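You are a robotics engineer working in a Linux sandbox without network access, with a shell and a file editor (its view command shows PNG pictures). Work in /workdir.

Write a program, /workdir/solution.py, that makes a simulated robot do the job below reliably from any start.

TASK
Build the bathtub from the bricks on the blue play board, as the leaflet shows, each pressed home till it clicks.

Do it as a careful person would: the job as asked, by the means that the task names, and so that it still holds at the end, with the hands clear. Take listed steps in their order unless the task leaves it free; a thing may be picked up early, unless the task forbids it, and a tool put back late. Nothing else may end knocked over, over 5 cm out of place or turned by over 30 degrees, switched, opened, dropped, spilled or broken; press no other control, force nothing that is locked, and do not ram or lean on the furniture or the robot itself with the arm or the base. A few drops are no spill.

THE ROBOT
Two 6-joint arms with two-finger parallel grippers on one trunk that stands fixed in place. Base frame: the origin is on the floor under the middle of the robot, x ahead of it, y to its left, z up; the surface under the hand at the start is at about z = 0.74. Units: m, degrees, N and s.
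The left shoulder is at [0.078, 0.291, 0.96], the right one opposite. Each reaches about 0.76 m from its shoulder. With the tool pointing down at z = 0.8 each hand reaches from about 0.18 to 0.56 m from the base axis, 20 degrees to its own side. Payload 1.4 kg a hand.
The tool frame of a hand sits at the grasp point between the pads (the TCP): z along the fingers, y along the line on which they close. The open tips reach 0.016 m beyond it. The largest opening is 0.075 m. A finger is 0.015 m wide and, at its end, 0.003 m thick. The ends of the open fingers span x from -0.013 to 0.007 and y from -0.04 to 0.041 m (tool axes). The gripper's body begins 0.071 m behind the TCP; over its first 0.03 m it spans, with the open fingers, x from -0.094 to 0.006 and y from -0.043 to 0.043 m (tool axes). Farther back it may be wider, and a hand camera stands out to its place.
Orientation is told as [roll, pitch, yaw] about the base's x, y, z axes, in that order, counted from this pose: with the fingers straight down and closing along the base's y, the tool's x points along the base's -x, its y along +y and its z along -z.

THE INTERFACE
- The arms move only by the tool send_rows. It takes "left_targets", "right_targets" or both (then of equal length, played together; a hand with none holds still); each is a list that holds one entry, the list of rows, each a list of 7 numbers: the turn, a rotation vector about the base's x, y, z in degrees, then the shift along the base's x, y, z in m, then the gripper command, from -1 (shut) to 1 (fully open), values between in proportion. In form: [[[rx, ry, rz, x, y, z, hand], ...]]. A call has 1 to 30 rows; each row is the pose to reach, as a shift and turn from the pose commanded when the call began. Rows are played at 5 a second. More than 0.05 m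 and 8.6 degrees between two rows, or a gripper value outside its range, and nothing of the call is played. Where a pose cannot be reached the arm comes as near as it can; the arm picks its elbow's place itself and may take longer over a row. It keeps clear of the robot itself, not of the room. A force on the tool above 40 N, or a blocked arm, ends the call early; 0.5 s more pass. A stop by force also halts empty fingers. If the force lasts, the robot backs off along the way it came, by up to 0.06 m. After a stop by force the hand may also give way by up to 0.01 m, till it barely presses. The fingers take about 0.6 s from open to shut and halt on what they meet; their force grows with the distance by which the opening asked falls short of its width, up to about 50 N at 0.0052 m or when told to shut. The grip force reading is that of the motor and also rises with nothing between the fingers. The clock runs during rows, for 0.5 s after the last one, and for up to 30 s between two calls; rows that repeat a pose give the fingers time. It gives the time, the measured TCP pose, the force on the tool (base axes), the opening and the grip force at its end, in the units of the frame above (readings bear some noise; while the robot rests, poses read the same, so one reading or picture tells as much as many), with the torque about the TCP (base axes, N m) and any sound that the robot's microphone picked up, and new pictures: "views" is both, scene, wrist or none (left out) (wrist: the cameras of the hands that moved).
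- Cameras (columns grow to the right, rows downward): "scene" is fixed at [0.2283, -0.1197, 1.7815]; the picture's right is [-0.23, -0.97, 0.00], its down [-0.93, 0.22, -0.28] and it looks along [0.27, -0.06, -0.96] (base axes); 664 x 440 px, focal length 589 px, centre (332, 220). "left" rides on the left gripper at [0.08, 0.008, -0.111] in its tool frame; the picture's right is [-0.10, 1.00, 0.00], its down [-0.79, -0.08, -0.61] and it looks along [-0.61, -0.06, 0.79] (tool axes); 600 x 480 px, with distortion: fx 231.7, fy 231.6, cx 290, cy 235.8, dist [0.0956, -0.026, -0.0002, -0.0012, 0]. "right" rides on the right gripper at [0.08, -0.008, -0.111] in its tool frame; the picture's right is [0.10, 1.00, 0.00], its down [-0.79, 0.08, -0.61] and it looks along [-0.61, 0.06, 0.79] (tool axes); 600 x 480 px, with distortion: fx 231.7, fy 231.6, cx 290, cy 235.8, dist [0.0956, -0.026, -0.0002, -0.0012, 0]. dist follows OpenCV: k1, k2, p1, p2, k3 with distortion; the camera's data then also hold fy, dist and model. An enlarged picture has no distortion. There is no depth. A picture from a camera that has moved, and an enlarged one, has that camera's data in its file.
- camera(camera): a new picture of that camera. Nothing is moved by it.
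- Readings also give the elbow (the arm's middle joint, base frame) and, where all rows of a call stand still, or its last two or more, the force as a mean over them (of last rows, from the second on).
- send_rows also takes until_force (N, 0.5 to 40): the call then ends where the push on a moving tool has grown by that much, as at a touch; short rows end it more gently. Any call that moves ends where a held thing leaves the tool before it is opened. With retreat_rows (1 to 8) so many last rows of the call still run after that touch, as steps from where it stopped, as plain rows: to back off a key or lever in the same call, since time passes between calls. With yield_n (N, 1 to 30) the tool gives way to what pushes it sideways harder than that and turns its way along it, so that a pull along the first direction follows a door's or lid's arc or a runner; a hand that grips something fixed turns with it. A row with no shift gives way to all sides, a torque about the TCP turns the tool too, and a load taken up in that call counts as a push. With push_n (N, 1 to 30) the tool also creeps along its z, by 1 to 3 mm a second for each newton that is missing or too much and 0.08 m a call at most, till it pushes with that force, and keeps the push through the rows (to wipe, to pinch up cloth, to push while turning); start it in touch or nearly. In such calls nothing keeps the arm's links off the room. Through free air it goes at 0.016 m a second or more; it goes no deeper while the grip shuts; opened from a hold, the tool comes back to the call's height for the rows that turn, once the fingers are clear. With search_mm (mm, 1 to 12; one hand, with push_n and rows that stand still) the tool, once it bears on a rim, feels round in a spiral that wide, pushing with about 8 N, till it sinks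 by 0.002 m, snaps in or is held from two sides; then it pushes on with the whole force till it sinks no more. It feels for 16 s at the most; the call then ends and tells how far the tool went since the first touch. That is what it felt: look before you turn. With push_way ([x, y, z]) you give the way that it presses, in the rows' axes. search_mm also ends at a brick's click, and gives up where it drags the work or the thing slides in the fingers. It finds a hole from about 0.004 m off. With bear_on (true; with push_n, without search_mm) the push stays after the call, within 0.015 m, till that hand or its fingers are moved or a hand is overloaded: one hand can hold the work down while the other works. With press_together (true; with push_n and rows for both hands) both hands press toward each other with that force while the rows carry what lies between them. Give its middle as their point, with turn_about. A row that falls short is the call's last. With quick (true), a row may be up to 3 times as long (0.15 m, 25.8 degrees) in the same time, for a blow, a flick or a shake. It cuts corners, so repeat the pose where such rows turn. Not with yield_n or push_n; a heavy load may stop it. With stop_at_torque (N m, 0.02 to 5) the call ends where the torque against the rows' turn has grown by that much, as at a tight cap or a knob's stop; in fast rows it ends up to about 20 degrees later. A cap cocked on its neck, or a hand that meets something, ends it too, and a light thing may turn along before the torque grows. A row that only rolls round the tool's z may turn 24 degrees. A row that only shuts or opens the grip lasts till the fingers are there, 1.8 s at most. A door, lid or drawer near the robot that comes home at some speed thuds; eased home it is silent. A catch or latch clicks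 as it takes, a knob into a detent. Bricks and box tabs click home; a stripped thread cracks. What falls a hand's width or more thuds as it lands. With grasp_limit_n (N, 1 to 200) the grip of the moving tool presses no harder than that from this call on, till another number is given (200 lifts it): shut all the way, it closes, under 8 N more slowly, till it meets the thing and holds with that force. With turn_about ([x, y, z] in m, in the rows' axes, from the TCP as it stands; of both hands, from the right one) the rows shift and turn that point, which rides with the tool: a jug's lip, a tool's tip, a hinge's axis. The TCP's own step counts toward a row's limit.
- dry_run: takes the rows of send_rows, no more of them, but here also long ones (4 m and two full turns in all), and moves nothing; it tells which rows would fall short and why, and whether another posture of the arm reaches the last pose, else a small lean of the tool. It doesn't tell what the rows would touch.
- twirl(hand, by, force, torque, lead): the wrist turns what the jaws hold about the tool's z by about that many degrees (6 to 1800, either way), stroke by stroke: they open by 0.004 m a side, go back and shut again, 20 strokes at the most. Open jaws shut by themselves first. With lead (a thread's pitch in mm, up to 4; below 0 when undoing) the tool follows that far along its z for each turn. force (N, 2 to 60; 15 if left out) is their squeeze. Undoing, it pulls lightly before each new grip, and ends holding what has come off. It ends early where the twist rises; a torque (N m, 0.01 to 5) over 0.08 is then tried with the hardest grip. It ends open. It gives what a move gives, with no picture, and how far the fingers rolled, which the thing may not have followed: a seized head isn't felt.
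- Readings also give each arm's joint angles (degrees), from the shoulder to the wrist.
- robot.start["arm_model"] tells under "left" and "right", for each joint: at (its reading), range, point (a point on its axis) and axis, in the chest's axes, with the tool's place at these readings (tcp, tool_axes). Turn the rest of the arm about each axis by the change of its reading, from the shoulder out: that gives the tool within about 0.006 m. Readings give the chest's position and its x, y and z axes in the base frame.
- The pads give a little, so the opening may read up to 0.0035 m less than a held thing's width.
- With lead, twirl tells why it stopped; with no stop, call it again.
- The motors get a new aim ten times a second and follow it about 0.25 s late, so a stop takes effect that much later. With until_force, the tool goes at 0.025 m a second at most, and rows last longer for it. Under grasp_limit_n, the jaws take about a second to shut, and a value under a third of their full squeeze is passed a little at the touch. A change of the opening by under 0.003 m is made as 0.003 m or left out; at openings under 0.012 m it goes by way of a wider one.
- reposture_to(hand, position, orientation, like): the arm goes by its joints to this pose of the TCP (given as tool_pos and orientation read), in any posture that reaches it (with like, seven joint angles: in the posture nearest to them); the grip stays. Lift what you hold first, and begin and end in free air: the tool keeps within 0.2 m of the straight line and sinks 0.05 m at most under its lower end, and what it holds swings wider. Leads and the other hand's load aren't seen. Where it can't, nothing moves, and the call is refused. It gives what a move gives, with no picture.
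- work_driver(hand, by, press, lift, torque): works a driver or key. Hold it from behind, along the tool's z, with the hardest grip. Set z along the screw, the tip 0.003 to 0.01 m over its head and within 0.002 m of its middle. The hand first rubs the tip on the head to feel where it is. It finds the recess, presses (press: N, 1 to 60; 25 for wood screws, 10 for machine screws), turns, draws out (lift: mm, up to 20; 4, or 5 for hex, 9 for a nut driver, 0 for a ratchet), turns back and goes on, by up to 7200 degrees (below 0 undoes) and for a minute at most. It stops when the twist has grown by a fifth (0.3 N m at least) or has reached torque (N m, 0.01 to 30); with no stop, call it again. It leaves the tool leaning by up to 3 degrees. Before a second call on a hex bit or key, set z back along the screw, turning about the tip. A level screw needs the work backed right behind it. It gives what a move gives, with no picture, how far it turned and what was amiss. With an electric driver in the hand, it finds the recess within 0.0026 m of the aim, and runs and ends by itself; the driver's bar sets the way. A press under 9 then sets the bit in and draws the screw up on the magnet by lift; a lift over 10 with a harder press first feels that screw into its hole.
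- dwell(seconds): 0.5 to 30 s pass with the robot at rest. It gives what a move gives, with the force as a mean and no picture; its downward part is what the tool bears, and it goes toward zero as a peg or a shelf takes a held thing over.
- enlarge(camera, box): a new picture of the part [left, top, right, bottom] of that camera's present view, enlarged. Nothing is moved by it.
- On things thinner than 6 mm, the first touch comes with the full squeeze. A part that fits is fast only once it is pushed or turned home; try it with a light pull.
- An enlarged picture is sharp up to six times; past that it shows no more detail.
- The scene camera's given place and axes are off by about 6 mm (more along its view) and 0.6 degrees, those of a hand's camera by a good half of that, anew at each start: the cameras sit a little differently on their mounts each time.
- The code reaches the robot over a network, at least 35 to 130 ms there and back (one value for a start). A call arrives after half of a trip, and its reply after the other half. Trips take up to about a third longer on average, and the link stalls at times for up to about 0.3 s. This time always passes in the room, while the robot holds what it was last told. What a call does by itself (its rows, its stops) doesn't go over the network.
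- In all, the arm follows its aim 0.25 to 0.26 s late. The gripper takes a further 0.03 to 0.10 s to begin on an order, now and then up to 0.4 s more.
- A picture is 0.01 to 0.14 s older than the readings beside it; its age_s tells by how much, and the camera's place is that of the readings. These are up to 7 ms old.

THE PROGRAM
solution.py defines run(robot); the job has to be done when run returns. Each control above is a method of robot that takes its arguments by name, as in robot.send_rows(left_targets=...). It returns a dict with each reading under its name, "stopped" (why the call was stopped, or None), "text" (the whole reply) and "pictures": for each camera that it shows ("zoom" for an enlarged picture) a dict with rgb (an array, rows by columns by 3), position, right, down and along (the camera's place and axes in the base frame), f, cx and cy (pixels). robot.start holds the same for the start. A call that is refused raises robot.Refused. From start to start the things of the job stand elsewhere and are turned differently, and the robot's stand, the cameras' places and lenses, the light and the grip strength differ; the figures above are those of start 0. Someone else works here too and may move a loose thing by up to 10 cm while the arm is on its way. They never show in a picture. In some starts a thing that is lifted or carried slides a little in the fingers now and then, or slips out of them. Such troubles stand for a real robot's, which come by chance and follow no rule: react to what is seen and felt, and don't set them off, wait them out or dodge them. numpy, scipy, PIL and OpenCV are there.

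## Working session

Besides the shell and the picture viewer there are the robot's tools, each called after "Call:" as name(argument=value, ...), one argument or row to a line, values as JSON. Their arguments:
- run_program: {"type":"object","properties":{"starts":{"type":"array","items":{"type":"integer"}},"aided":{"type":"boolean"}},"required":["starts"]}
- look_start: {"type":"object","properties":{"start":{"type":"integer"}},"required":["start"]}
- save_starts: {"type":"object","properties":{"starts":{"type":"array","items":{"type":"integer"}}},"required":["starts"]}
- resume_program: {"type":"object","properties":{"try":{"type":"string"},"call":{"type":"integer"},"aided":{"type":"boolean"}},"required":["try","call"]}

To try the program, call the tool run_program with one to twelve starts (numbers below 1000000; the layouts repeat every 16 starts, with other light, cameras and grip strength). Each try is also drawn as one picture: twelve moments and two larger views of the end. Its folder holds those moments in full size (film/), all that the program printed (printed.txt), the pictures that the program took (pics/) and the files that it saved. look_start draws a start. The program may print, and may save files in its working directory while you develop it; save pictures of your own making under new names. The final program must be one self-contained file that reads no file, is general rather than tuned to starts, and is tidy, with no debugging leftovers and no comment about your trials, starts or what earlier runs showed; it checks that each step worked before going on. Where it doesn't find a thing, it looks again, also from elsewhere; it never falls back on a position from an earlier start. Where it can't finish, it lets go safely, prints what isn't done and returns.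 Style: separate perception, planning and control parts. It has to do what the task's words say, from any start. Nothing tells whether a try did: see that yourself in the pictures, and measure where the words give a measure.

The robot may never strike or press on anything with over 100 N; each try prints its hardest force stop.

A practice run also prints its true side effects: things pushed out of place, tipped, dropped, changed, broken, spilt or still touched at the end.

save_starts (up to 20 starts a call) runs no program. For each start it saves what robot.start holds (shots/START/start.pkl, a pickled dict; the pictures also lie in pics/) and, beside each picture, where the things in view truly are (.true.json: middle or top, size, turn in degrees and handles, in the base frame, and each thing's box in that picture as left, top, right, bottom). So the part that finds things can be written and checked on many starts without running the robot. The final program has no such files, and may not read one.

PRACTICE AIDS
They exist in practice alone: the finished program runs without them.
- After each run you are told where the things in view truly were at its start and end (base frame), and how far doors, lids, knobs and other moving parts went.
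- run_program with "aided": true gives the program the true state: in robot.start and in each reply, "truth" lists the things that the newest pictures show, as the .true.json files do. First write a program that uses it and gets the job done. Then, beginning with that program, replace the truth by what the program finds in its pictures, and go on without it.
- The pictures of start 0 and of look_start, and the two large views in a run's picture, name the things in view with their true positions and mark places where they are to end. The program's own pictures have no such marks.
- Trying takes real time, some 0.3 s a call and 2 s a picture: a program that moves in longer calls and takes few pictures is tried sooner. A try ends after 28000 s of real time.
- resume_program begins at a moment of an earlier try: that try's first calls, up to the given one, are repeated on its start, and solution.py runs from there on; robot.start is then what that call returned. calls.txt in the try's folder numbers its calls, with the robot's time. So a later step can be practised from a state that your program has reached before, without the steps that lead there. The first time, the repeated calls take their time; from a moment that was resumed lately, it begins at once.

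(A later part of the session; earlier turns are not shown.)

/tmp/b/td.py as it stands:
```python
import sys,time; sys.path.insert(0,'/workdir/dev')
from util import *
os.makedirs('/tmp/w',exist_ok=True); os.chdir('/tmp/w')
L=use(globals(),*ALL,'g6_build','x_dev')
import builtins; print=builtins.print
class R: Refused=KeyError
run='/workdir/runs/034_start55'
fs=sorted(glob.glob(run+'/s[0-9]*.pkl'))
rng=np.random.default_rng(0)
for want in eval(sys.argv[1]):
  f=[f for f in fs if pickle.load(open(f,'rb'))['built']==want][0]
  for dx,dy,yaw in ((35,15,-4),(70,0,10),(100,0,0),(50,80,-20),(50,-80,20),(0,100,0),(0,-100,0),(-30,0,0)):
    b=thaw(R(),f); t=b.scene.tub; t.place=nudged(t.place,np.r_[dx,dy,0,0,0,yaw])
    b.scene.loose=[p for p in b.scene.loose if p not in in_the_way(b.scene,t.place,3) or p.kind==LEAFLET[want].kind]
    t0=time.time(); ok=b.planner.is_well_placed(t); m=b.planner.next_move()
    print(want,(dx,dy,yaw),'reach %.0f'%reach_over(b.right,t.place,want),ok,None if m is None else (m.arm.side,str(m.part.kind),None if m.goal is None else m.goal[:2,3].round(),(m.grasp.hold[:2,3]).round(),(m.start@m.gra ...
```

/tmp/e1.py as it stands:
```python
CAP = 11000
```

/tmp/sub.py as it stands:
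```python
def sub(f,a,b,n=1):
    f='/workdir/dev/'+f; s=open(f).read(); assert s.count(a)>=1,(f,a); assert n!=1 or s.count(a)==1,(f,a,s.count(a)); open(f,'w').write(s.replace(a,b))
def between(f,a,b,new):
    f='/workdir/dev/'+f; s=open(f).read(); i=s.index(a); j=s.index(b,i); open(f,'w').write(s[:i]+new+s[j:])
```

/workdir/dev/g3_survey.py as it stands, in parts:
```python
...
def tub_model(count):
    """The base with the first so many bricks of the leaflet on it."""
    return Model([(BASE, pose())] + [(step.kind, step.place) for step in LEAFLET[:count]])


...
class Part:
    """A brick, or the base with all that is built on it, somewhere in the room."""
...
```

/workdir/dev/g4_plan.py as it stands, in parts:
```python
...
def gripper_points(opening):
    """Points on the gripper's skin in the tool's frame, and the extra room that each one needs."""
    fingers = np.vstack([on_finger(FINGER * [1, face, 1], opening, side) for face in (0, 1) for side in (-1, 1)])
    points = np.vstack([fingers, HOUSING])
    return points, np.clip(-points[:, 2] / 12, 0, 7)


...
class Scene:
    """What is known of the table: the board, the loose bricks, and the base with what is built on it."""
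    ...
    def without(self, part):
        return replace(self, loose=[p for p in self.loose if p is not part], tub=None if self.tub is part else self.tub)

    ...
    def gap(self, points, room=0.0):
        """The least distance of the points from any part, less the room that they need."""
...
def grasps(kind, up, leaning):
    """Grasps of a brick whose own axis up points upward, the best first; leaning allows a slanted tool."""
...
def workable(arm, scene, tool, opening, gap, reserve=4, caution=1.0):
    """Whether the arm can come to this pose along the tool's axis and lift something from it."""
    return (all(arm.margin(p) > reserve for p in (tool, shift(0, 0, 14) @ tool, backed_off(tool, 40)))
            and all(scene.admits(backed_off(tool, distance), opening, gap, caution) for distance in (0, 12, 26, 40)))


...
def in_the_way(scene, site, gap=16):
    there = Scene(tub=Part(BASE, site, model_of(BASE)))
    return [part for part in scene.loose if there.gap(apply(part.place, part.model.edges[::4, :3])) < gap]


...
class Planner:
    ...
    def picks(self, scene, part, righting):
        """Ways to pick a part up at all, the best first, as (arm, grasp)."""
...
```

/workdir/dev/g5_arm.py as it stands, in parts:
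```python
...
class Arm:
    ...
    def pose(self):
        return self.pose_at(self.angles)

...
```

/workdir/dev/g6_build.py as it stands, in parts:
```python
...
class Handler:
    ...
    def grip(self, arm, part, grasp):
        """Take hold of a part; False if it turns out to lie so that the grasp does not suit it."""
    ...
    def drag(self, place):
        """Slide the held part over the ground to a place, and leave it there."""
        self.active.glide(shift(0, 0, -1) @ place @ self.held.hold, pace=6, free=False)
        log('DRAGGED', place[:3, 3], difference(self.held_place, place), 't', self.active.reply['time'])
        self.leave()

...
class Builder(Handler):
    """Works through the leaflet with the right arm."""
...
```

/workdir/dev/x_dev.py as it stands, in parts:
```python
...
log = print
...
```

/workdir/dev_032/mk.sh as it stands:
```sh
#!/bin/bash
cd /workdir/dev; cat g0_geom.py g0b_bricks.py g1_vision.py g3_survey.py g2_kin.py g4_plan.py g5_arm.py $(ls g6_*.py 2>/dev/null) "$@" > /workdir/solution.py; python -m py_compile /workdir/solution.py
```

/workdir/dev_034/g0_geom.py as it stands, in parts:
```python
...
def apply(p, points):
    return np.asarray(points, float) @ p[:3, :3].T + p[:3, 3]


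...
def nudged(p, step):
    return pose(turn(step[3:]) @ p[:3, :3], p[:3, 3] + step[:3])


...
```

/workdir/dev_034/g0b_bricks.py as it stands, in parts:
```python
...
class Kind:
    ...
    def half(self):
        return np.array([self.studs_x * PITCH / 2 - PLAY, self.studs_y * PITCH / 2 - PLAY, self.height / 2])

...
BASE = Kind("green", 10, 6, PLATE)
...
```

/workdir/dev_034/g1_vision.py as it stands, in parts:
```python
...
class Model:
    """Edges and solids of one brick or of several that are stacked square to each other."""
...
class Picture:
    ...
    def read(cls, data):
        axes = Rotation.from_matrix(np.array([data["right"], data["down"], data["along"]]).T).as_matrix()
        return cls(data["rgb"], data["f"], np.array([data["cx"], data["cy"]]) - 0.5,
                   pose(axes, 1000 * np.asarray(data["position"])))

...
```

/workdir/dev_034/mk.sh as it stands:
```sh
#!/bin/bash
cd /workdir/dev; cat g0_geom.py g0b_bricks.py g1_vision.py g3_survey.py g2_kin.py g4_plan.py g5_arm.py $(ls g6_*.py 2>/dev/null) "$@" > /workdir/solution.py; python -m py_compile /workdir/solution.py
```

```bash
cd /tmp/w; python - <<'E'
exec(open('/tmp/sub.py').read())
between('g4_plan.py','@cache\ndef tub_grasps','def backed_off','''@cache
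def tub_grasps(built):
    """Grasps of a base with bricks on it: by the studs along its rim."""
    upper, clear = Scene(tub=Part(BASE, pose(), Model(tub_model(built).members[1:]))), []
    for grasp in grasps(BASE, tuple(Z), True):
        if (np.abs(grasp.hold[:2, 3]) > BASE.half[:2] - 13).any():
            points, room = gripper_points(grasp.opening)
            clear += [grasp] * bool(upper.gap(apply(grasp.hold, points), room) > 1)
    return clear


''')
E
sed -i 's/b.scene.loose=\[p for.*/b.scene.loose=[p for p in b.scene.loose if p not in in_the_way(b.scene,t.place,25)]/; s/m=b.planner.next_move()/m=first(map(b.planner.siting, b.planner.sites()[:4]))/' /tmp/b/td.py;  timeout 500 python -u /tmp/b/td.py "(4,9,14,17)" | sed -u -E 's/array//g; s/ +/ /g'
```

```text
4 (35, 15, -4) reach 3 True ('right', 'green 6x10 plate', ([ 490., -187.]), ([71., -0.]), ([ 0. , 0.2, -1. ]), 57) 2.9s
4 (70, 0, 10) reach -39 False ('right', 'green 6x10 plate', ([ 490., -187.]), ([71., -0.]), ([-0. , 0.2, -1. ]), 57) 0.2s
4 (100, 0, 0) reach -58 False ('right', 'green 6x10 plate', ([ 490., -187.]), ([ 71., -16.]), ([ 0. , 0.2, -1. ]), 25) 0.2s
4 (50, 80, -20) reach -40 False ('right', 'pink 2x2 round brick', ([ 380., -102.]), ([-2., 6.]), ([ 0.5, 0.2, -0.8]), 31) 2.7s
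4 (50, -80, 20) reach -22 False ('right', 'green 6x10 plate', ([ 490., -277.]), ([-71., 0.]), ([ 0.1, -0.2, -1. ]), 57) 0.3s
4 (0, 100, 0) reach 1 True ('right', 'green 6x10 plate', ([ 490., -187.]), ([71., -0.]), ([ 0. , 0.2, -1. ]), 57) 0.4s
4 (0, -100, 0) reach 22 True ('right', 'green 6x10 plate', ([ 490., -292.]), ([71., -0.]), ([ 0. , 0.2, -1. ]), 57) 0.3s
4 (-30, 0, 0) reach 17 False ('right', 'green 6x10 plate', ([ 490., -187.]), ([71., -0.]), ([ 0. , 0.2, -1. ]), 57) 0.3s
9 (35, 15, -4) reach 13 True ('right', 'green 6x10 plate', ([ 490., -187.]), ([71., -0.]), ([ 0. , 0.2, -1. ]), 57) 1.0s
9 (70, 0, 10) reach -33 False ('right', 'green 6x10 plate', ([ 490., -187.]), ([71., -0.]), ([-0. , 0.2, -1. ]), 57) 0.3s
9 (100, 0, 0) reach -53 False ('right', 'green 6x10 plate', ([ 490., -187.]), ([71., -0.]), ([ 0. , 0.2, -1. ]), 57) 0.4s
9 (50, 80, -20) reach -9 False ('right', 'pink 2x2 round brick', ([ 380., -102.]), ([ 0., 11.]), ([ 0.6, 0.1, -0.8]), 31) 1.5s
9 (50, -80, 20) reach -16 False ('right', 'green 6x10 plate', ([ 490., -262.]), ([-71., 0.]), ([ 0.1, -0.2, -1. ]), 57) 0.4s
9 (0, 100, 0) reach 17 True ('right', 'green 6x10 plate', ([ 490., -187.]), ([72., -0.]), ([ 0. , 0.3, -1. ]), 57) 0.4s
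9 (0, -100, 0) reach 23 True ('right', 'green 6x10 plate', ([ 490., -277.]), ([71., -0.]), ([ 0. , 0.2, -1. ]), 57) 0.4s
9 (-30, 0, 0) reach 27 False ('right', 'green 6x10 plate', ([ 490., -187.]), ([71., -0.]), ([ 0. , 0.2, -1. ]), 57) 0.4s
14 (35, 15, -4) reach 14 True ('right', 'green 6x10 plate', ([ 490., -187.]), ([71., -0.]), ([ 0. , 0.2, -1. ]), 57) 1.3s
14 (70, 0, 10) reach -33 False ('right', 'green 6x10 plate', ([ 490., -187.]), ([71., -0.]), ([-0. , 0.2, -1. ]), 57) 0.3s
14 (100, 0, 0) reach -52 False ('right', 'green 6x10 plate', ([ 490., -187.]), ([71., -0.]), ([ 0. , 0.2, -1. ]), 57) 0.3s
14 (50, 80, -20) reach 10 True None 1.0s
14 (50, -80, 20) reach -16 False ('right', 'green 6x10 plate', ([ 490., -277.]), ([-71., 0.]), ([ 0.1, -0.2, -1. ]), 57) 0.3s
14 (0, 100, 0) reach 18 True ('right', 'green 6x10 plate', ([ 490., -187.]), ([71., -0.]), ([ 0. , 0.2, -1. ]), 57) 0.3s
14 (0, -100, 0) reach 23 True ('right', 'green 6x10 plate', ([ 490., -292.]), ([71., -0.]), ([ 0. , 0.2, -1. ]), 57) 0.3s
14 (-30, 0, 0) reach 28 False ('right', 'green 6x10 plate', ([ 490., -187.]), ([71., -0.]), ([ 0. , 0.2, -1. ]), 57) 0.4s
17 (35, 15, -4) reach 15 True ('right', 'green 6x10 plate', ([ 490., -187.]), ([71., -0.]), ([ 0. , 0.2, -1. ]), 57) 1.4s
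17 (70, 0, 10) reach -15 False ('right', 'green 6x10 plate', ([ 490., -187.]), ([71., -0.]), ([-0. , 0.2, -1. ]), 57) 0.3s
17 (100, 0, 0) reach -35 False ('right', 'green 6x10 plate', ([ 490., -187.]), ([71., -0.]), ([ 0. , 0.2, -1. ]), 57) 0.3s
17 (50, 80, -20) reach 12 True None 1.0s
17 (50, -80, 20) reach 1 True ('right', 'green 6x10 plate', ([ 490., -277.]), ([-71., 0.]), ([ 0.1, -0.2, -1. ]), 57) 0.3s
17 (0, 100, 0) reach 18 True ('right', 'green 6x10 plate', ([ 490., -187.]), ([72., -0.]), ([ 0. , 0.3, -1. ]), 57) 0.3s
17 (0, -100, 0) reach 23 True ('right', 'green 6x10 plate', ([ 490., -292.]), ([71., -0.]), ([ 0. , 0.2, -1. ]), 57) 0.3s
17 (-30, 0, 0) reach 28 False ('right', 'green 6x10 plate', ([ 490., -187.]), ([71., -0.]), ([ 0. , 0.2, -1. ]), 57) 0.3s
```

```bash
cd /workdir/runs; grep -E "PICK|DOWN|Looking|survey|view|DONE|UNS" 034_start51/out.txt | sed -E 's/ +/ /g; s/ (brick|plate)//; s/ t [0-9.]+.*//; s/([0-9])\.[0-9]+/\1/g' | awk '/DONE 8 /,/DONE 12 /' | cut -c1-120; echo; grep -E "PICK|DOWN|Looking|survey|view|DONE|UNS" 034_start54/out.txt | sed -E 's/ +/ /g; s/ (brick|plate)//; s/ t [0-9.]+.*//; s/([0-9])\.[0-9]+/\1/g' | awk '/DONE 8 /,/DONE 10 /' | cut -c1-120; head -5 034_start54/out.txt
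```

```text
DONE 8 unclicked 0
PICK white 1x4 left at [563 127 756 ] tilt 0 tool z [ 0 -0 -0]
Looking again, because the white 1x4 is not where it was.
[204] view pi4:92 re1:87 wh4:87 bl1:83 br4:83 gr2:71
survey missing ['white 1x4']
[205] view gr2:91 br4:86 bl1:85 re1:85 pi4:85 wh4:84
survey missing ['white 1x4']
[206] view gr60:53 wh4:91 pi4:91 br4:88
survey missing ['white 1x4']
[207] view gr60:85 pi4:90
survey missing ['white 1x4']
[208] view pu2:89 wh4:89 gr2:87 gr4:84
survey missing []
PICK white 1x4 right at [ 637 -353 756 ] tilt 0 tool z [ 0 0 -0]
DOWN white 1x4 [ 5 0 -0 0 -1 0]
PICK white 1x4 right at [ 389 -262 749 ] tilt 0 tool z [ 0. 0. -1.]
DONE 9 unclicked 0
PICK white 1x4 left at [455 152 756 ] tilt 0 tool z [-0. 0. -1.]
DOWN white 1x4 [-0 1 2 0 0 0]
PICK white 1x4 right at [382 -36 749 ] tilt 0 tool z [-0. -0. -1.]
DONE 10 unclicked 0
PICK pink 2x2 round right at [585 18 756 ] tilt 0 tool z [ 0 0 -0]
DOWN pink 2x2 round [ 2 1 -1 0 -0 -0]
PICK pink 2x2 round right at [384 -86 749 ] tilt 0 tool z [-0. 0. -1.]
DONE 11 unclicked 0
PICK brown 1x4 left at [512 171. 751] tilt 3 tool z [ 0 -0 -1. ]
UNSUITED 31
Looking again, because no grasp leads on toward setting the brown 1x4.
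[307] view br4:84 re1:84 bl1:84
survey missing []
PICK brown 1x4 left at [516 171 750 ] tilt 0 tool z [-0. 0. -1.]
DOWN brown 1x4 [-1 0 4 0 0 -0]
PICK brown 1x4 right at [382 -34 743 ] tilt 0 tool z [ 0. -0. -1.]
DONE 12 unclicked 0

DONE 8 unclicked 0
PICK white 1x4 right at [438 -48 756] tilt 16 tool z [ 0 0 -0]
DONE 9 unclicked 0
PICK white 1x4 left at [568 1 756 ] tilt 0 tool z [ 0 -0 -0]
Looking again, because the white 1x4 is not where it was.
[231] view pi4:92 br4:88 re1:81 bl1:79
survey missing ['white 1x4', 'grey 1x2 brick']
[232] view re1:91 br4:90 pi4:88 gr2:88 bl1:84
survey missing ['white 1x4']
[233] view gr60:84 br4:86 bl1:81
survey missing ['white 1x4']
[234] view br4:90 gr2:86 re1:85
survey missing ['white 1x4']
[235] view gr60:42 wh4:87 gr4:87 gr2:83
survey missing []
PICK white 1x4 right at [ 584 -431 756 ] tilt 0 tool z [ 0 -0 -0]
DOWN white 1x4 [-2 -0 -2 0 0 -0 ]
PICK white 1x4 right at [ 379. -349 749 ] tilt 0 tool z [ 0. -0. -1.]
DONE 10 unclicked 0
[1] view ye8:88 re1:86 gr2:85 gr2:84 br4:71
[2] view wh16:93 wh4:92 re1:91 gr2:90 wh6:90 br4:89 pi4:89 bl1:82
[3] view gr60:94 br4:87 bl1:82 wh6:78 wh16:60
[4] view gr60:44 wh16:96 wh6:92 wh4:86 gr4:86 gr2:84
[5] view bl6:91 bl6:90 pu2:88 wh4:85 wh6:80
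```

```bash
cd /workdir/dev; cat > /tmp/h.py <<'E'
_adv = Builder.advance
_K = {60: (3, 45, 20, 8), 63: (9, 70, 10, -10), 66: (14, 60, 25, 6), 69: (17, 75, -20, 5)}.get(int(os.getcwd().split('start')[-1]) if 'start' in os.getcwd() else 0)
def _advance(b):
    sc = b.scene
    if _K and sc.built >= _K[0] and getattr(b, 'shoves', 0) < 3:
        b.shoves = getattr(b, 'shoves', 0) + 1
        goal = nudged(sc.tub.place, np.r_[_K[1], _K[2], 0, 0, 0, _K[3]])
        if not in_the_way(sc, goal, 5):
            for arm, grasp in b.planner.picks(sc, sc.tub, True):
                if workable(arm, sc.without(sc.tub), goal @ grasp.hold, grasp.opening, 3):
                    log('SHOVE', goal[:3, 3])
                    if b.grip(arm, sc.tub, grasp):
                        b.shoves = 9; b.drag(goal)
                    return
    _adv(b)
Builder.advance = _advance
E
./mk.sh x_dev.py /tmp/h.py /tmp/e.py /tmp/e1.py; rm -f /tmp/stop; df -h /workdir | tail -1; du -sh /workdir/runs
```

```text
/dev/vda        252G   13G   69G  16% /
11G	/workdir/runs
```

Call:
run_program(
  starts=[60,61,62,63,64,65,66,67,68,69,70,71],
)

```text
start 60: the program ran to its end; ended at 988 s after 840 calls; force stops 1, the hardest at 40 N; side effects: none; picture: runs/035_start60/film.png
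truly, at the start (base frame, m): green base plate middle [0.482, -0.245, 0.753], turned 77.0 degrees; yellow two-by-four brick middle [0.639, 0.148, 0.759], turned -91.0 degrees; yellow two-by-four brick middle [0.43, 0.071, 0.757], turned 142.0 degrees; white two-by-eight building plate middle [0.448, -0.414, 0.753], turned -99.0 degrees; white two-by-eight building plate middle [0.523, 0.024, 0.753], turned 91.0 degrees; blue two-by-three building plate middle [0.625, -0.568, 0.753], turned -11.0 degrees; blue two-by-three building plate middle [0.573, -0.375, 0.753], turned 111.0 degrees; white one-by-six brick middle [0.455, -0.589, 0.759], turned 15.0 degrees; white one-by-six brick middle [0.6, 0.02, 0.759], turned 92.0 degrees; white one-by-four brick middle [0.532, -0.507, 0.759], turned 139.0 degrees; white one-by-four brick middle [0.461, -0.014, 0.759], turned -83.0 degrees; pink round brick middle [0.579, -0.106, 0.759], turned 145.0 degrees; brown one-by-four building plate middle [0.516, 0.148, 0.753], turned 88.0 degrees; purple one-by-two brick middle [0.435, -0.534, 0.757], turned 30.0 degrees; grey one-by-two brick middle [0.624, -0.459, 0.759], turned 118.0 degrees; red round brick middle [0.513, -0.105, 0.759], turned 6.0 degrees
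truly, at the end (base frame, m): green base plate middle [0.495, -0.225, 0.753], turned 90.0 degrees; yellow two-by-four brick middle [0.495, -0.257, 0.766], turned 180.0 degrees; yellow two-by-four brick middle [0.495, -0.193, 0.766], turned 180.0 degrees; white two-by-eight building plate middle [0.479, -0.225, 0.778], turned 90.0 degrees; white two-by-eight building plate middle [0.511, -0.225, 0.778], turned 90.0 degrees; blue two-by-three building plate middle [0.495, -0.249, 0.785], turned -90.0 degrees; blue two-by-three building plate middle [0.495, -0.201, 0.785], turned 90.0 degrees; white one-by-six brick middle [0.519, -0.225, 0.791], turned -90.0 degrees; white one-by-six brick middle [0.471, -0.225, 0.791], turned -90.0 degrees; white one-by-four brick middle [0.495, -0.281, 0.791], turned 180.0 degrees; white one-by-four brick middle [0.495, -0.169, 0.791], turned 180.0 degrees; pink round brick middle [0.495, -0.209, 0.798], turned 180.0 degrees; brown one-by-four building plate middle [0.495, -0.249, 0.804], turned 180.0 degrees; purple one-by-two brick middle [0.495, -0.249, 0.817], turned 0.0 degrees; grey one-by-two brick middle [0.495, -0.281, 0.83], turned 0.0 degrees; red round brick middle [0.471, -0.281, 0.81], turned -12.0 degrees

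start 61: the program ran to its end; ended at 1025 s after 801 calls; force stops 2, the hardest at 40 N; side effects: none; picture: runs/035_start61/film.png
truly, at the start (base frame, m): green base plate middle [0.448, -0.236, 0.753], turned 38.0 degrees; yellow two-by-four brick middle [0.639, 0.098, 0.759], turned -91.0 degrees; yellow two-by-four brick middle [0.472, 0.082, 0.759], turned -94.0 degrees; white two-by-eight building plate middle [0.461, -0.424, 0.753], turned -90.0 degrees; white two-by-eight building plate middle [0.523, -0.026, 0.753], turned 91.0 degrees; blue two-by-three building plate middle [0.454, -0.58, 0.753], turned 34.0 degrees; blue two-by-three building plate middle [0.552, -0.384, 0.753], turned -90.0 degrees; white one-by-six brick middle [0.615, -0.422, 0.759], turned 74.0 degrees; white one-by-six brick middle [0.642, -0.041, 0.759], turned 111.0 degrees; white one-by-four brick middle [0.6, -0.571, 0.759], turned 12.0 degrees; white one-by-four brick middle [0.471, -0.047, 0.759], turned 59.0 degrees; pink round brick middle [0.643, -0.139, 0.759], turned 72.0 degrees; brown one-by-four building plate middle [0.516, 0.098, 0.753], turned 88.0 degrees; purple one-by-two brick middle [0.525, -0.466, 0.759], turned -68.0 degrees; grey one-by-two brick middle [0.447, -0.638, 0.759], turned 135.0 degrees; red round brick middle [0.507, -0.128, 0.759], turned -83.0 degrees
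truly, at the end (base frame, m): green base plate middle [0.489, -0.241, 0.753], turned 92.0 degrees; yellow two-by-four brick middle [0.49, -0.273, 0.766], turned -178.0 degrees; yellow two-by-four brick middle [0.487, -0.209, 0.766], turned 2.0 degrees; white two-by-eight building plate middle [0.473, -0.241, 0.778], turned 92.0 degrees; white two-by-eight building plate middle [0.505, -0.24, 0.778], turned 92.0 degrees; blue two-by-three building plate middle [0.488, -0.217, 0.785], turned 92.0 degrees; blue two-by-three building plate middle [0.49, -0.265, 0.785], turned 92.0 degrees; white one-by-six brick middle [0.513, -0.24, 0.791], turned -88.0 degrees; white one-by-six brick middle [0.465, -0.242, 0.791], turned -88.0 degrees; white one-by-four brick middle [0.491, -0.297, 0.791], turned 2.0 degrees; white one-by-four brick middle [0.486, -0.185, 0.791], turned 2.0 degrees; pink round brick middle [0.488, -0.225, 0.798], turned 92.0 degrees; brown one-by-four building plate middle [0.489, -0.265, 0.804], turned -178.0 degrees; purple one-by-two brick middle [0.489, -0.265, 0.817], turned 2.0 degrees; grey one-by-two brick middle [0.491, -0.297, 0.83], turned -178.0 degrees; red round brick middle [0.467, -0.298, 0.81], turned -98.0 degrees

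start 62: the program ran to its end; ended at 1109 s after 891 calls; force stops 0; side effects: none; picture: runs/035_start62/film.png
truly, at the start (base frame, m): green base plate middle [0.472, -0.141, 0.753], turned 84.0 degrees; yellow two-by-four brick middle [0.62, 0.261, 0.759], turned -5.0 degrees; yellow two-by-four brick middle [0.464, 0.25, 0.759], turned -89.0 degrees; white two-by-eight building plate middle [0.463, -0.308, 0.753], turned -88.0 degrees; white two-by-eight building plate middle [0.523, 0.124, 0.753], turned 91.0 degrees; blue two-by-three building plate middle [0.469, -0.455, 0.753], turned -174.0 degrees; blue two-by-three building plate middle [0.581, -0.266, 0.753], turned 93.0 degrees; white one-by-six brick middle [0.514, -0.353, 0.759], turned 90.0 degrees; white one-by-six brick middle [0.573, 0.129, 0.759], turned -91.0 degrees; white one-by-four brick middle [0.616, -0.4, 0.759], turned -11.0 degrees; white one-by-four brick middle [0.433, 0.126, 0.757], turned -10.0 degrees; pink round brick middle [0.603, 0.003, 0.759], turned 110.0 degrees; brown one-by-four building plate middle [0.433, 0.048, 0.751], turned 166.0 degrees; purple one-by-two brick middle [0.643, -0.337, 0.759], turned 59.0 degrees; grey one-by-two brick middle [0.622, -0.451, 0.759], turned -74.0 degrees; red round brick middle [0.563, 0.255, 0.759], turned 53.0 degrees
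truly, at the end (base frame, m): green base plate middle [0.487, -0.203, 0.753], turned 90.0 degrees; yellow two-by-four brick middle [0.487, -0.235, 0.766], turned 0.0 degrees; yellow two-by-four brick middle [0.487, -0.171, 0.766], turned -180.0 degrees; white two-by-eight building plate middle [0.471, -0.203, 0.778], turned -90.0 degrees; white two-by-eight building plate middle [0.503, -0.203, 0.778], turned 90.0 degrees; blue two-by-three building plate middle [0.487, -0.179, 0.785], turned -90.0 degrees; blue two-by-three building plate middle [0.487, -0.227, 0.785], turned 90.0 degrees; white one-by-six brick middle [0.511, -0.203, 0.791], turned 90.0 degrees; white one-by-six brick middle [0.463, -0.203, 0.791], turned -90.0 degrees; white one-by-four brick middle [0.487, -0.147, 0.791], turned 0.0 degrees; white one-by-four brick middle [0.487, -0.259, 0.791], turned 0.0 degrees; pink round brick middle [0.487, -0.187, 0.798], turned 90.0 degrees; brown one-by-four building plate middle [0.487, -0.227, 0.804], turned -180.0 degrees; purple one-by-two brick middle [0.487, -0.227, 0.817], turned -180.0 degrees; grey one-by-two brick middle [0.487, -0.259, 0.81], turned 180.0 degrees; red round brick middle [0.463, -0.259, 0.81], turned 38.0 degrees

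start 63: the program ran to its end; ended at 902 s after 763 calls; force stops 0; side effects: none; picture: runs/035_start63/film.png
truly, at the start (base frame, m): green base plate middle [0.534, -0.182, 0.753], turned 9.0 degrees; yellow two-by-four brick middle [0.641, 0.162, 0.759], turned -90.0 degrees; yellow two-by-four brick middle [0.463, -0.076, 0.759], turned -12.0 degrees; white two-by-eight building plate middle [0.47, -0.396, 0.753], turned -87.0 degrees; white two-by-eight building plate middle [0.606, -0.057, 0.753], turned -178.0 degrees; blue two-by-three building plate middle [0.556, -0.519, 0.753], turned -91.0 degrees; blue two-by-three building plate middle [0.605, -0.337, 0.753], turned 118.0 degrees; white one-by-six brick middle [0.528, -0.398, 0.759], turned 68.0 degrees; white one-by-six brick middle [0.457, 0.054, 0.759], turned -152.0 degrees; white one-by-four brick middle [0.634, -0.559, 0.759], turned -75.0 degrees; white one-by-four brick middle [0.432, 0.129, 0.757], turned -158.0 degrees; pink round brick middle [0.629, 0.002, 0.759], turned -48.0 degrees; brown one-by-four building plate middle [0.517, 0.161, 0.753], turned 89.0 degrees; purple one-by-two brick middle [0.637, -0.49, 0.759], turned -39.0 degrees; grey one-by-two brick middle [0.47, -0.495, 0.759], turned -74.0 degrees; red round brick middle [0.589, 0.11, 0.759], turned -105.0 degrees
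truly, at the end (base frame, m): green base plate middle [0.485, -0.193, 0.753], turned -87.0 degrees; yellow two-by-four brick middle [0.487, -0.225, 0.766], turned -177.0 degrees; yellow two-by-four brick middle [0.484, -0.161, 0.766], turned 3.0 degrees; white two-by-eight building plate middle [0.469, -0.194, 0.778], turned 93.0 degrees; white two-by-eight building plate middle [0.501, -0.192, 0.778], turned -87.0 degrees; blue two-by-three building plate middle [0.487, -0.217, 0.785], turned -87.0 degrees; blue two-by-three building plate middle [0.484, -0.169, 0.785], turned 93.0 degrees; white one-by-six brick middle [0.509, -0.192, 0.791], turned -87.0 degrees; white one-by-six brick middle [0.461, -0.194, 0.791], turned -87.0 degrees; white one-by-four brick middle [0.488, -0.249, 0.791], turned 3.0 degrees; white one-by-four brick middle [0.482, -0.137, 0.791], turned -177.0 degrees; pink round brick middle [0.485, -0.177, 0.798], turned -87.0 degrees; brown one-by-four building plate middle [0.487, -0.217, 0.804], turned -177.0 degrees; purple one-by-two brick middle [0.487, -0.217, 0.817], turned 3.0 degrees; grey one-by-two brick middle [0.488, -0.249, 0.81], turned 3.0 degrees; red round brick middle [0.464, -0.25, 0.81], turned -167.0 degrees

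start 64: the program ran to its end; ended at 1013 s after 822 calls; force stops 0; side effects: none; picture: runs/035_start64/film.png
truly, at the start (base frame, m): green base plate middle [0.455, -0.21, 0.753], turned -44.0 degrees; yellow two-by-four brick middle [0.478, -0.082, 0.759], turned -160.0 degrees; yellow two-by-four brick middle [0.464, 0.15, 0.759], turned -89.0 degrees; white two-by-eight building plate middle [0.463, -0.408, 0.753], turned -88.0 degrees; white two-by-eight building plate middle [0.523, 0.024, 0.753], turned 91.0 degrees; blue two-by-three building plate middle [0.485, -0.542, 0.753], turned 78.0 degrees; blue two-by-three building plate middle [0.54, -0.354, 0.753], turned 165.0 degrees; white one-by-six brick middle [0.514, -0.453, 0.759], turned 90.0 degrees; white one-by-six brick middle [0.573, 0.029, 0.759], turned -91.0 degrees; white one-by-four brick middle [0.602, -0.543, 0.759], turned 77.0 degrees; white one-by-four brick middle [0.474, 0.039, 0.759], turned 102.0 degrees; pink round brick middle [0.595, -0.082, 0.759], turned 48.0 degrees; brown one-by-four building plate middle [0.531, 0.133, 0.753], turned 70.0 degrees; purple one-by-two brick middle [0.43, -0.557, 0.756], turned -18.0 degrees; grey one-by-two brick middle [0.464, -0.599, 0.759], turned -14.0 degrees; red round brick middle [0.631, 0.055, 0.759], turned -1.0 degrees
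truly, at the end (base frame, m): green base plate middle [0.481, -0.215, 0.753], turned 90.0 degrees; yellow two-by-four brick middle [0.48, -0.183, 0.766], turned -180.0 degrees; yellow two-by-four brick middle [0.481, -0.247, 0.766], turned 0.0 degrees; white two-by-eight building plate middle [0.465, -0.215, 0.778], turned 90.0 degrees; white two-by-eight building plate middle [0.497, -0.215, 0.778], turned 90.0 degrees; blue two-by-three building plate middle [0.481, -0.239, 0.785], turned 90.0 degrees; blue two-by-three building plate middle [0.481, -0.191, 0.785], turned 90.0 degrees; white one-by-six brick middle [0.505, -0.215, 0.791], turned 90.0 degrees; white one-by-six brick middle [0.457, -0.215, 0.791], turned 90.0 degrees; white one-by-four brick middle [0.481, -0.271, 0.791], turned -180.0 degrees; white one-by-four brick middle [0.48, -0.159, 0.791], turned 0.0 degrees; pink round brick middle [0.481, -0.199, 0.798], turned -90.0 degrees; brown one-by-four building plate middle [0.481, -0.239, 0.804], turned -180.0 degrees; purple one-by-two brick middle [0.481, -0.239, 0.817], turned 0.0 degrees; grey one-by-two brick middle [0.481, -0.271, 0.83], turned -180.0 degrees; red round brick middle [0.457, -0.271, 0.81], turned -59.0 degrees

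start 65: the program ran to its end; ended at 1221 s after 1018 calls; force stops 2, the hardest at 40 N; side effects: none; picture: runs/035_start65/film.png
truly, at the start (base frame, m): green base plate middle [0.5, -0.173, 0.753], turned -1.0 degrees; yellow two-by-four brick middle [0.639, 0.148, 0.759], turned -91.0 degrees; yellow two-by-four brick middle [0.464, 0.15, 0.759], turned -89.0 degrees; white two-by-eight building plate middle [0.446, -0.429, 0.753], turned -169.0 degrees; white two-by-eight building plate middle [0.523, 0.024, 0.753], turned 91.0 degrees; blue two-by-three building plate middle [0.643, -0.526, 0.753], turned -147.0 degrees; blue two-by-three building plate middle [0.479, -0.532, 0.753], turned 3.0 degrees; white one-by-six brick middle [0.642, -0.351, 0.759], turned 47.0 degrees; white one-by-six brick middle [0.611, 0.005, 0.759], turned -19.0 degrees; white one-by-four brick middle [0.42, -0.602, 0.748], turned -97.0 degrees; white one-by-four brick middle [0.438, 0.077, 0.758], turned -35.0 degrees; pink round brick middle [0.628, -0.093, 0.759], turned -64.0 degrees; brown one-by-four building plate middle [0.516, 0.148, 0.753], turned 88.0 degrees; purple one-by-two brick middle [0.54, -0.35, 0.759], turned -11.0 degrees; grey one-by-two brick middle [0.532, -0.542, 0.759], turned 66.0 degrees; red round brick middle [0.588, 0.06, 0.759], turned -96.0 degrees
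truly, at the end (base frame, m): green base plate middle [0.489, -0.22, 0.753], turned -93.0 degrees; yellow two-by-four brick middle [0.488, -0.252, 0.766], turned 177.0 degrees; yellow two-by-four brick middle [0.491, -0.188, 0.766], turned -3.0 degrees; white two-by-eight building plate middle [0.473, -0.22, 0.778], turned -93.0 degrees; white two-by-eight building plate middle [0.505, -0.221, 0.778], turned 87.0 degrees; blue two-by-three building plate middle [0.488, -0.244, 0.785], turned -93.0 degrees; blue two-by-three building plate middle [0.49, -0.196, 0.785], turned 87.0 degrees; white one-by-six brick middle [0.513, -0.222, 0.791], turned -93.0 degrees; white one-by-six brick middle [0.465, -0.219, 0.791], turned -93.0 degrees; white one-by-four brick middle [0.487, -0.276, 0.791], turned -3.0 degrees; white one-by-four brick middle [0.492, -0.165, 0.791], turned -3.0 degrees; pink round brick middle [0.49, -0.204, 0.798], turned -93.0 degrees; brown one-by-four building plate middle [0.488, -0.244, 0.804], turned 177.0 degrees; purple one-by-two brick middle [0.488, -0.244, 0.817], turned -3.0 degrees; grey one-by-two brick middle [0.487, -0.276, 0.83], turned -3.0 degrees; red round brick middle [0.463, -0.275, 0.811], turned -139.0 degrees

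start 66: the program ran to its end; ended at 1092 s after 877 calls; force stops 0; side effects: none; picture: runs/035_start66/film.png
truly, at the start (base frame, m): green base plate middle [0.553, -0.166, 0.753], turned 177.0 degrees; yellow two-by-four brick middle [0.639, 0.248, 0.759], turned -91.0 degrees; yellow two-by-four brick middle [0.464, 0.25, 0.759], turned -89.0 degrees; white two-by-eight building plate middle [0.463, -0.308, 0.753], turned -88.0 degrees; white two-by-eight building plate middle [0.523, 0.124, 0.753], turned 91.0 degrees; blue two-by-three building plate middle [0.548, -0.488, 0.753], turned 103.0 degrees; blue two-by-three building plate middle [0.635, -0.27, 0.753], turned 103.0 degrees; white one-by-six brick middle [0.64, -0.439, 0.759], turned 61.0 degrees; white one-by-six brick middle [0.434, 0.124, 0.758], turned -28.0 degrees; white one-by-four brick middle [0.572, -0.412, 0.759], turned -89.0 degrees; white one-by-four brick middle [0.636, 0.014, 0.759], turned 85.0 degrees; pink round brick middle [0.493, 0.02, 0.759], turned 58.0 degrees; brown one-by-four building plate middle [0.51, 0.233, 0.753], turned 95.0 degrees; purple one-by-two brick middle [0.523, -0.299, 0.759], turned 58.0 degrees; grey one-by-two brick middle [0.492, -0.503, 0.759], turned -22.0 degrees; red round brick middle [0.622, 0.162, 0.759], turned -74.0 degrees
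truly, at the end (base frame, m): green base plate middle [0.491, -0.173, 0.753], turned 91.0 degrees; yellow two-by-four brick middle [0.492, -0.205, 0.766], turned -179.0 degrees; yellow two-by-four brick middle [0.491, -0.141, 0.766], turned 1.0 degrees; white two-by-eight building plate middle [0.475, -0.174, 0.778], turned -89.0 degrees; white two-by-eight building plate middle [0.507, -0.173, 0.778], turned 91.0 degrees; blue two-by-three building plate middle [0.492, -0.198, 0.785], turned 91.0 degrees; blue two-by-three building plate middle [0.491, -0.149, 0.785], turned 91.0 degrees; white one-by-six brick middle [0.467, -0.174, 0.791], turned -89.0 degrees; white one-by-six brick middle [0.515, -0.173, 0.791], turned -89.0 degrees; white one-by-four brick middle [0.492, -0.229, 0.791], turned -179.0 degrees; white one-by-four brick middle [0.49, -0.117, 0.791], turned 1.0 degrees; pink round brick middle [0.491, -0.158, 0.798], turned -89.0 degrees; brown one-by-four building plate middle [0.492, -0.198, 0.804], turned -179.0 degrees; purple one-by-two brick middle [0.492, -0.198, 0.817], turned 1.0 degrees; grey one-by-two brick middle [0.492, -0.23, 0.81], turned 1.0 degrees; red round brick middle [0.468, -0.23, 0.81], turned -154.0 degrees

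start 67: the program ran to its end; ended at 1130 s after 860 calls; force stops 0; side effects: none; picture: runs/035_start67/film.png
truly, at the start (base frame, m): green base plate middle [0.446, -0.147, 0.753], turned -78.0 degrees; yellow two-by-four brick middle [0.625, 0.213, 0.759], turned 84.0 degrees; yellow two-by-four brick middle [0.494, 0.243, 0.759], turned -26.0 degrees; white two-by-eight building plate middle [0.432, -0.328, 0.752], turned -136.0 degrees; white two-by-eight building plate middle [0.473, 0.065, 0.753], turned 14.0 degrees; blue two-by-three building plate middle [0.588, -0.457, 0.753], turned -15.0 degrees; blue two-by-three building plate middle [0.592, -0.276, 0.753], turned -88.0 degrees; white one-by-six brick middle [0.52, -0.398, 0.759], turned 99.0 degrees; white one-by-six brick middle [0.564, 0.128, 0.759], turned -90.0 degrees; white one-by-four brick middle [0.64, -0.362, 0.759], turned -66.0 degrees; white one-by-four brick middle [0.448, 0.152, 0.759], turned -91.0 degrees; pink round brick middle [0.583, 0.017, 0.759], turned 128.0 degrees; brown one-by-four building plate middle [0.51, 0.169, 0.753], turned -127.0 degrees; purple one-by-two brick middle [0.458, -0.499, 0.759], turned -89.0 degrees; grey one-by-two brick middle [0.582, -0.346, 0.759], turned -143.0 degrees; red round brick middle [0.631, 0.09, 0.759], turned -105.0 degrees
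truly, at the end (base frame, m): green base plate middle [0.482, -0.178, 0.753], turned 87.0 degrees; yellow two-by-four brick middle [0.483, -0.146, 0.766], turned -3.0 degrees; yellow two-by-four brick middle [0.48, -0.21, 0.766], turned -3.0 degrees; white two-by-eight building plate middle [0.466, -0.177, 0.778], turned -93.0 degrees; white two-by-eight building plate middle [0.498, -0.179, 0.778], turned -93.0 degrees; blue two-by-three building plate middle [0.481, -0.202, 0.785], turned -93.0 degrees; blue two-by-three building plate middle [0.483, -0.154, 0.785], turned -93.0 degrees; white one-by-six brick middle [0.506, -0.179, 0.791], turned 87.0 degrees; white one-by-six brick middle [0.458, -0.177, 0.791], turned -93.0 degrees; white one-by-four brick middle [0.484, -0.122, 0.791], turned -3.0 degrees; white one-by-four brick middle [0.479, -0.234, 0.791], turned -3.0 degrees; pink round brick middle [0.483, -0.162, 0.798], turned 88.0 degrees; brown one-by-four building plate middle [0.481, -0.202, 0.804], turned 177.0 degrees; purple one-by-two brick middle [0.481, -0.202, 0.817], turned -3.0 degrees; grey one-by-two brick middle [0.479, -0.234, 0.81], turned -3.0 degrees; red round brick middle [0.455, -0.233, 0.81], turned -165.0 degrees

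start 68: the program ran to its end; ended at 1060 s after 856 calls; force stops 0; side effects: none; picture: runs/035_start68/film.png
truly, at the start (base frame, m): green base plate middle [0.507, -0.221, 0.753], turned 91.0 degrees; yellow two-by-four brick middle [0.449, -0.017, 0.759], turned 98.0 degrees; yellow two-by-four brick middle [0.464, 0.15, 0.759], turned -89.0 degrees; white two-by-eight building plate middle [0.435, -0.401, 0.752], turned 53.0 degrees; white two-by-eight building plate middle [0.523, 0.024, 0.753], turned 91.0 degrees; blue two-by-three building plate middle [0.595, -0.6, 0.753], turned -168.0 degrees; blue two-by-three building plate middle [0.619, -0.341, 0.753], turned -156.0 degrees; white one-by-six brick middle [0.514, -0.453, 0.759], turned 90.0 degrees; white one-by-six brick middle [0.639, -0.029, 0.759], turned 108.0 degrees; white one-by-four brick middle [0.558, -0.479, 0.759], turned -69.0 degrees; white one-by-four brick middle [0.493, -0.095, 0.759], turned -91.0 degrees; pink round brick middle [0.578, 0.018, 0.759], turned -168.0 degrees; brown one-by-four building plate middle [0.516, 0.148, 0.753], turned 88.0 degrees; purple one-by-two brick middle [0.616, -0.481, 0.759], turned 46.0 degrees; grey one-by-two brick middle [0.476, -0.606, 0.759], turned -72.0 degrees; red round brick middle [0.592, -0.059, 0.759], turned 72.0 degrees
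truly, at the end (base frame, m): green base plate middle [0.506, -0.223, 0.753], turned 94.0 degrees; yellow two-by-four brick middle [0.504, -0.191, 0.766], turned 4.0 degrees; yellow two-by-four brick middle [0.508, -0.255, 0.766], turned 4.0 degrees; white two-by-eight building plate middle [0.49, -0.224, 0.778], turned 94.0 degrees; white two-by-eight building plate middle [0.522, -0.222, 0.778], turned 94.0 degrees; blue two-by-three building plate middle [0.508, -0.247, 0.785], turned -86.0 degrees; blue two-by-three building plate middle [0.505, -0.199, 0.785], turned 94.0 degrees; white one-by-six brick middle [0.53, -0.222, 0.791], turned 94.0 degrees; white one-by-six brick middle [0.482, -0.225, 0.791], turned 94.0 degrees; white one-by-four brick middle [0.51, -0.279, 0.791], turned 4.0 degrees; white one-by-four brick middle [0.503, -0.167, 0.791], turned -176.0 degrees; pink round brick middle [0.505, -0.207, 0.798], turned -176.0 degrees; brown one-by-four building plate middle [0.508, -0.247, 0.804], turned -176.0 degrees; purple one-by-two brick middle [0.508, -0.247, 0.817], turned -177.0 degrees; grey one-by-two brick middle [0.51, -0.279, 0.83], turned 4.0 degrees; red round brick middle [0.486, -0.281, 0.81], turned 73.0 degrees

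start 69: the program ran to its end; ended at 1132 s after 874 calls; force stops 2, the hardest at 40 N; side effects: none; picture: runs/035_start69/film.png
truly, at the start (base frame, m): green base plate middle [0.558, -0.147, 0.753], turned 84.0 degrees; yellow two-by-four brick middle [0.639, 0.248, 0.759], turned -91.0 degrees; yellow two-by-four brick middle [0.447, 0.233, 0.759], turned 44.0 degrees; white two-by-eight building plate middle [0.463, -0.308, 0.753], turned -88.0 degrees; white two-by-eight building plate middle [0.523, 0.124, 0.753], turned 91.0 degrees; blue two-by-three building plate middle [0.511, -0.48, 0.753], turned 43.0 degrees; blue two-by-three building plate middle [0.629, -0.474, 0.753], turned 150.0 degrees; white one-by-six brick middle [0.514, -0.353, 0.759], turned 90.0 degrees; white one-by-six brick middle [0.42, 0.128, 0.748], turned 95.0 degrees; white one-by-four brick middle [0.432, -0.456, 0.757], turned 163.0 degrees; white one-by-four brick middle [0.45, 0.04, 0.759], turned -166.0 degrees; pink round brick middle [0.605, 0.015, 0.759], turned -180.0 degrees; brown one-by-four building plate middle [0.547, 0.218, 0.753], turned 8.0 degrees; purple one-by-two brick middle [0.625, -0.368, 0.759], turned 132.0 degrees; grey one-by-two brick middle [0.599, -0.297, 0.759], turned -33.0 degrees; red round brick middle [0.603, 0.175, 0.759], turned -173.0 degrees
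truly, at the end (base frame, m): green base plate middle [0.505, -0.215, 0.753], turned 89.0 degrees; yellow two-by-four brick middle [0.504, -0.247, 0.766], turned 179.0 degrees; yellow two-by-four brick middle [0.506, -0.183, 0.766], turned -1.0 degrees; white two-by-eight building plate middle [0.489, -0.215, 0.778], turned -91.0 degrees; white two-by-eight building plate middle [0.521, -0.215, 0.778], turned 89.0 degrees; blue two-by-three building plate middle [0.506, -0.191, 0.785], turned 89.0 degrees; blue two-by-three building plate middle [0.505, -0.239, 0.785], turned -91.0 degrees; white one-by-six brick middle [0.529, -0.216, 0.791], turned 89.0 degrees; white one-by-six brick middle [0.481, -0.214, 0.791], turned 89.0 degrees; white one-by-four brick middle [0.507, -0.159, 0.791], turned 179.0 degrees; white one-by-four brick middle [0.504, -0.271, 0.791], turned 179.0 degrees; pink round brick middle [0.506, -0.199, 0.798], turned 89.0 degrees; brown one-by-four building plate middle [0.505, -0.239, 0.804], turned -1.0 degrees; purple one-by-two brick middle [0.505, -0.239, 0.817], turned 179.0 degrees; grey one-by-two brick middle [0.504, -0.271, 0.81], turned -1.0 degrees; red round brick middle [0.48, -0.27, 0.81], turned 129.0 degrees

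start 70: the program ran to its end; ended at 1017 s after 760 calls; force stops 2, the hardest at 40 N; side effects: none; picture: runs/035_start70/film.png
truly, at the start (base frame, m): green base plate middle [0.446, -0.262, 0.753], turned -1.0 degrees; yellow two-by-four brick middle [0.639, 0.148, 0.759], turned -91.0 degrees; yellow two-by-four brick middle [0.435, 0.14, 0.757], turned 85.0 degrees; white two-by-eight building plate middle [0.447, -0.407, 0.753], turned -104.0 degrees; white two-by-eight building plate middle [0.523, 0.024, 0.753], turned 91.0 degrees; blue two-by-three building plate middle [0.632, -0.544, 0.753], turned 173.0 degrees; blue two-by-three building plate middle [0.464, -0.556, 0.753], turned -58.0 degrees; white one-by-six brick middle [0.514, -0.453, 0.759], turned 90.0 degrees; white one-by-six brick middle [0.573, 0.029, 0.759], turned -91.0 degrees; white one-by-four brick middle [0.588, -0.426, 0.759], turned -60.0 degrees; white one-by-four brick middle [0.437, -0.046, 0.758], turned 59.0 degrees; pink round brick middle [0.448, 0.022, 0.759], turned 114.0 degrees; brown one-by-four building plate middle [0.608, 0.042, 0.753], turned -91.0 degrees; purple one-by-two brick middle [0.553, -0.574, 0.759], turned -158.0 degrees; grey one-by-two brick middle [0.643, -0.366, 0.759], turned -105.0 degrees; red round brick middle [0.483, 0.101, 0.759], turned -179.0 degrees
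truly, at the end (base frame, m): green base plate middle [0.474, -0.249, 0.753], turned 91.0 degrees; yellow two-by-four brick middle [0.475, -0.281, 0.766], turned 1.0 degrees; yellow two-by-four brick middle [0.474, -0.217, 0.766], turned 1.0 degrees; white two-by-eight building plate middle [0.458, -0.249, 0.778], turned 91.0 degrees; white two-by-eight building plate middle [0.49, -0.249, 0.778], turned 91.0 degrees; blue two-by-three building plate middle [0.475, -0.273, 0.785], turned 90.0 degrees; blue two-by-three building plate middle [0.474, -0.225, 0.785], turned -89.0 degrees; white one-by-six brick middle [0.498, -0.249, 0.791], turned 91.0 degrees; white one-by-six brick middle [0.45, -0.249, 0.791], turned -89.0 degrees; white one-by-four brick middle [0.475, -0.305, 0.791], turned 0.0 degrees; white one-by-four brick middle [0.474, -0.193, 0.791], turned 1.0 degrees; pink round brick middle [0.474, -0.233, 0.798], turned -179.0 degrees; brown one-by-four building plate middle [0.475, -0.273, 0.804], turned -179.0 degrees; purple one-by-two brick middle [0.475, -0.273, 0.817], turned 0.0 degrees; grey one-by-two brick middle [0.475, -0.305, 0.81], turned -180.0 degrees; red round brick middle [0.451, -0.305, 0.81], turned -175.0 degrees

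start 71: the program ran to its end; ended at 909 s after 741 calls; force stops 0; side effects: none; picture: runs/035_start71/film.png
truly, at the start (base frame, m): green base plate middle [0.579, -0.161, 0.753], turned 7.0 degrees; yellow two-by-four brick middle [0.636, 0.199, 0.759], turned -90.0 degrees; yellow two-by-four brick middle [0.484, -0.056, 0.759], turned -178.0 degrees; white two-by-eight building plate middle [0.461, -0.358, 0.753], turned -88.0 degrees; white two-by-eight building plate middle [0.52, 0.074, 0.753], turned 91.0 degrees; blue two-by-three building plate middle [0.472, -0.53, 0.753], turned -111.0 degrees; blue two-by-three building plate middle [0.535, -0.316, 0.753], turned -80.0 degrees; white one-by-six brick middle [0.634, -0.333, 0.759], turned 68.0 degrees; white one-by-six brick middle [0.586, 0.085, 0.759], turned 101.0 degrees; white one-by-four brick middle [0.641, -0.428, 0.759], turned -128.0 degrees; white one-by-four brick middle [0.418, 0.03, 0.748], turned 80.0 degrees; pink round brick middle [0.618, -0.003, 0.759], turned -80.0 degrees; brown one-by-four building plate middle [0.513, 0.199, 0.753], turned 88.0 degrees; purple one-by-two brick middle [0.541, -0.395, 0.759], turned -147.0 degrees; grey one-by-two brick middle [0.62, -0.499, 0.759], turned 4.0 degrees; red round brick middle [0.558, 0.201, 0.759], turned -133.0 degrees
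truly, at the end (base frame, m): green base plate middle [0.484, -0.188, 0.753], turned 91.0 degrees; yellow two-by-four brick middle [0.485, -0.22, 0.766], turned -179.0 degrees; yellow two-by-four brick middle [0.484, -0.156, 0.766], turned -179.0 degrees; white two-by-eight building plate middle [0.468, -0.188, 0.778], turned 91.0 degrees; white two-by-eight building plate middle [0.5, -0.188, 0.778], turned 91.0 degrees; blue two-by-three building plate middle [0.485, -0.212, 0.785], turned -89.0 degrees; blue two-by-three building plate middle [0.484, -0.164, 0.785], turned -89.0 degrees; white one-by-six brick middle [0.508, -0.187, 0.791], turned -89.0 degrees; white one-by-six brick middle [0.46, -0.188, 0.791], turned 91.0 degrees; white one-by-four brick middle [0.485, -0.244, 0.791], turned -179.0 degrees; white one-by-four brick middle [0.484, -0.132, 0.791], turned -179.0 degrees; pink round brick middle [0.484, -0.172, 0.798], turned -89.0 degrees; brown one-by-four building plate middle [0.485, -0.212, 0.804], turned -179.0 degrees; purple one-by-two brick middle [0.485, -0.212, 0.817], turned -179.0 degrees; grey one-by-two brick middle [0.485, -0.244, 0.83], turned 1.0 degrees; red round brick middle [0.461, -0.244, 0.81], turned 62.0 degrees
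```

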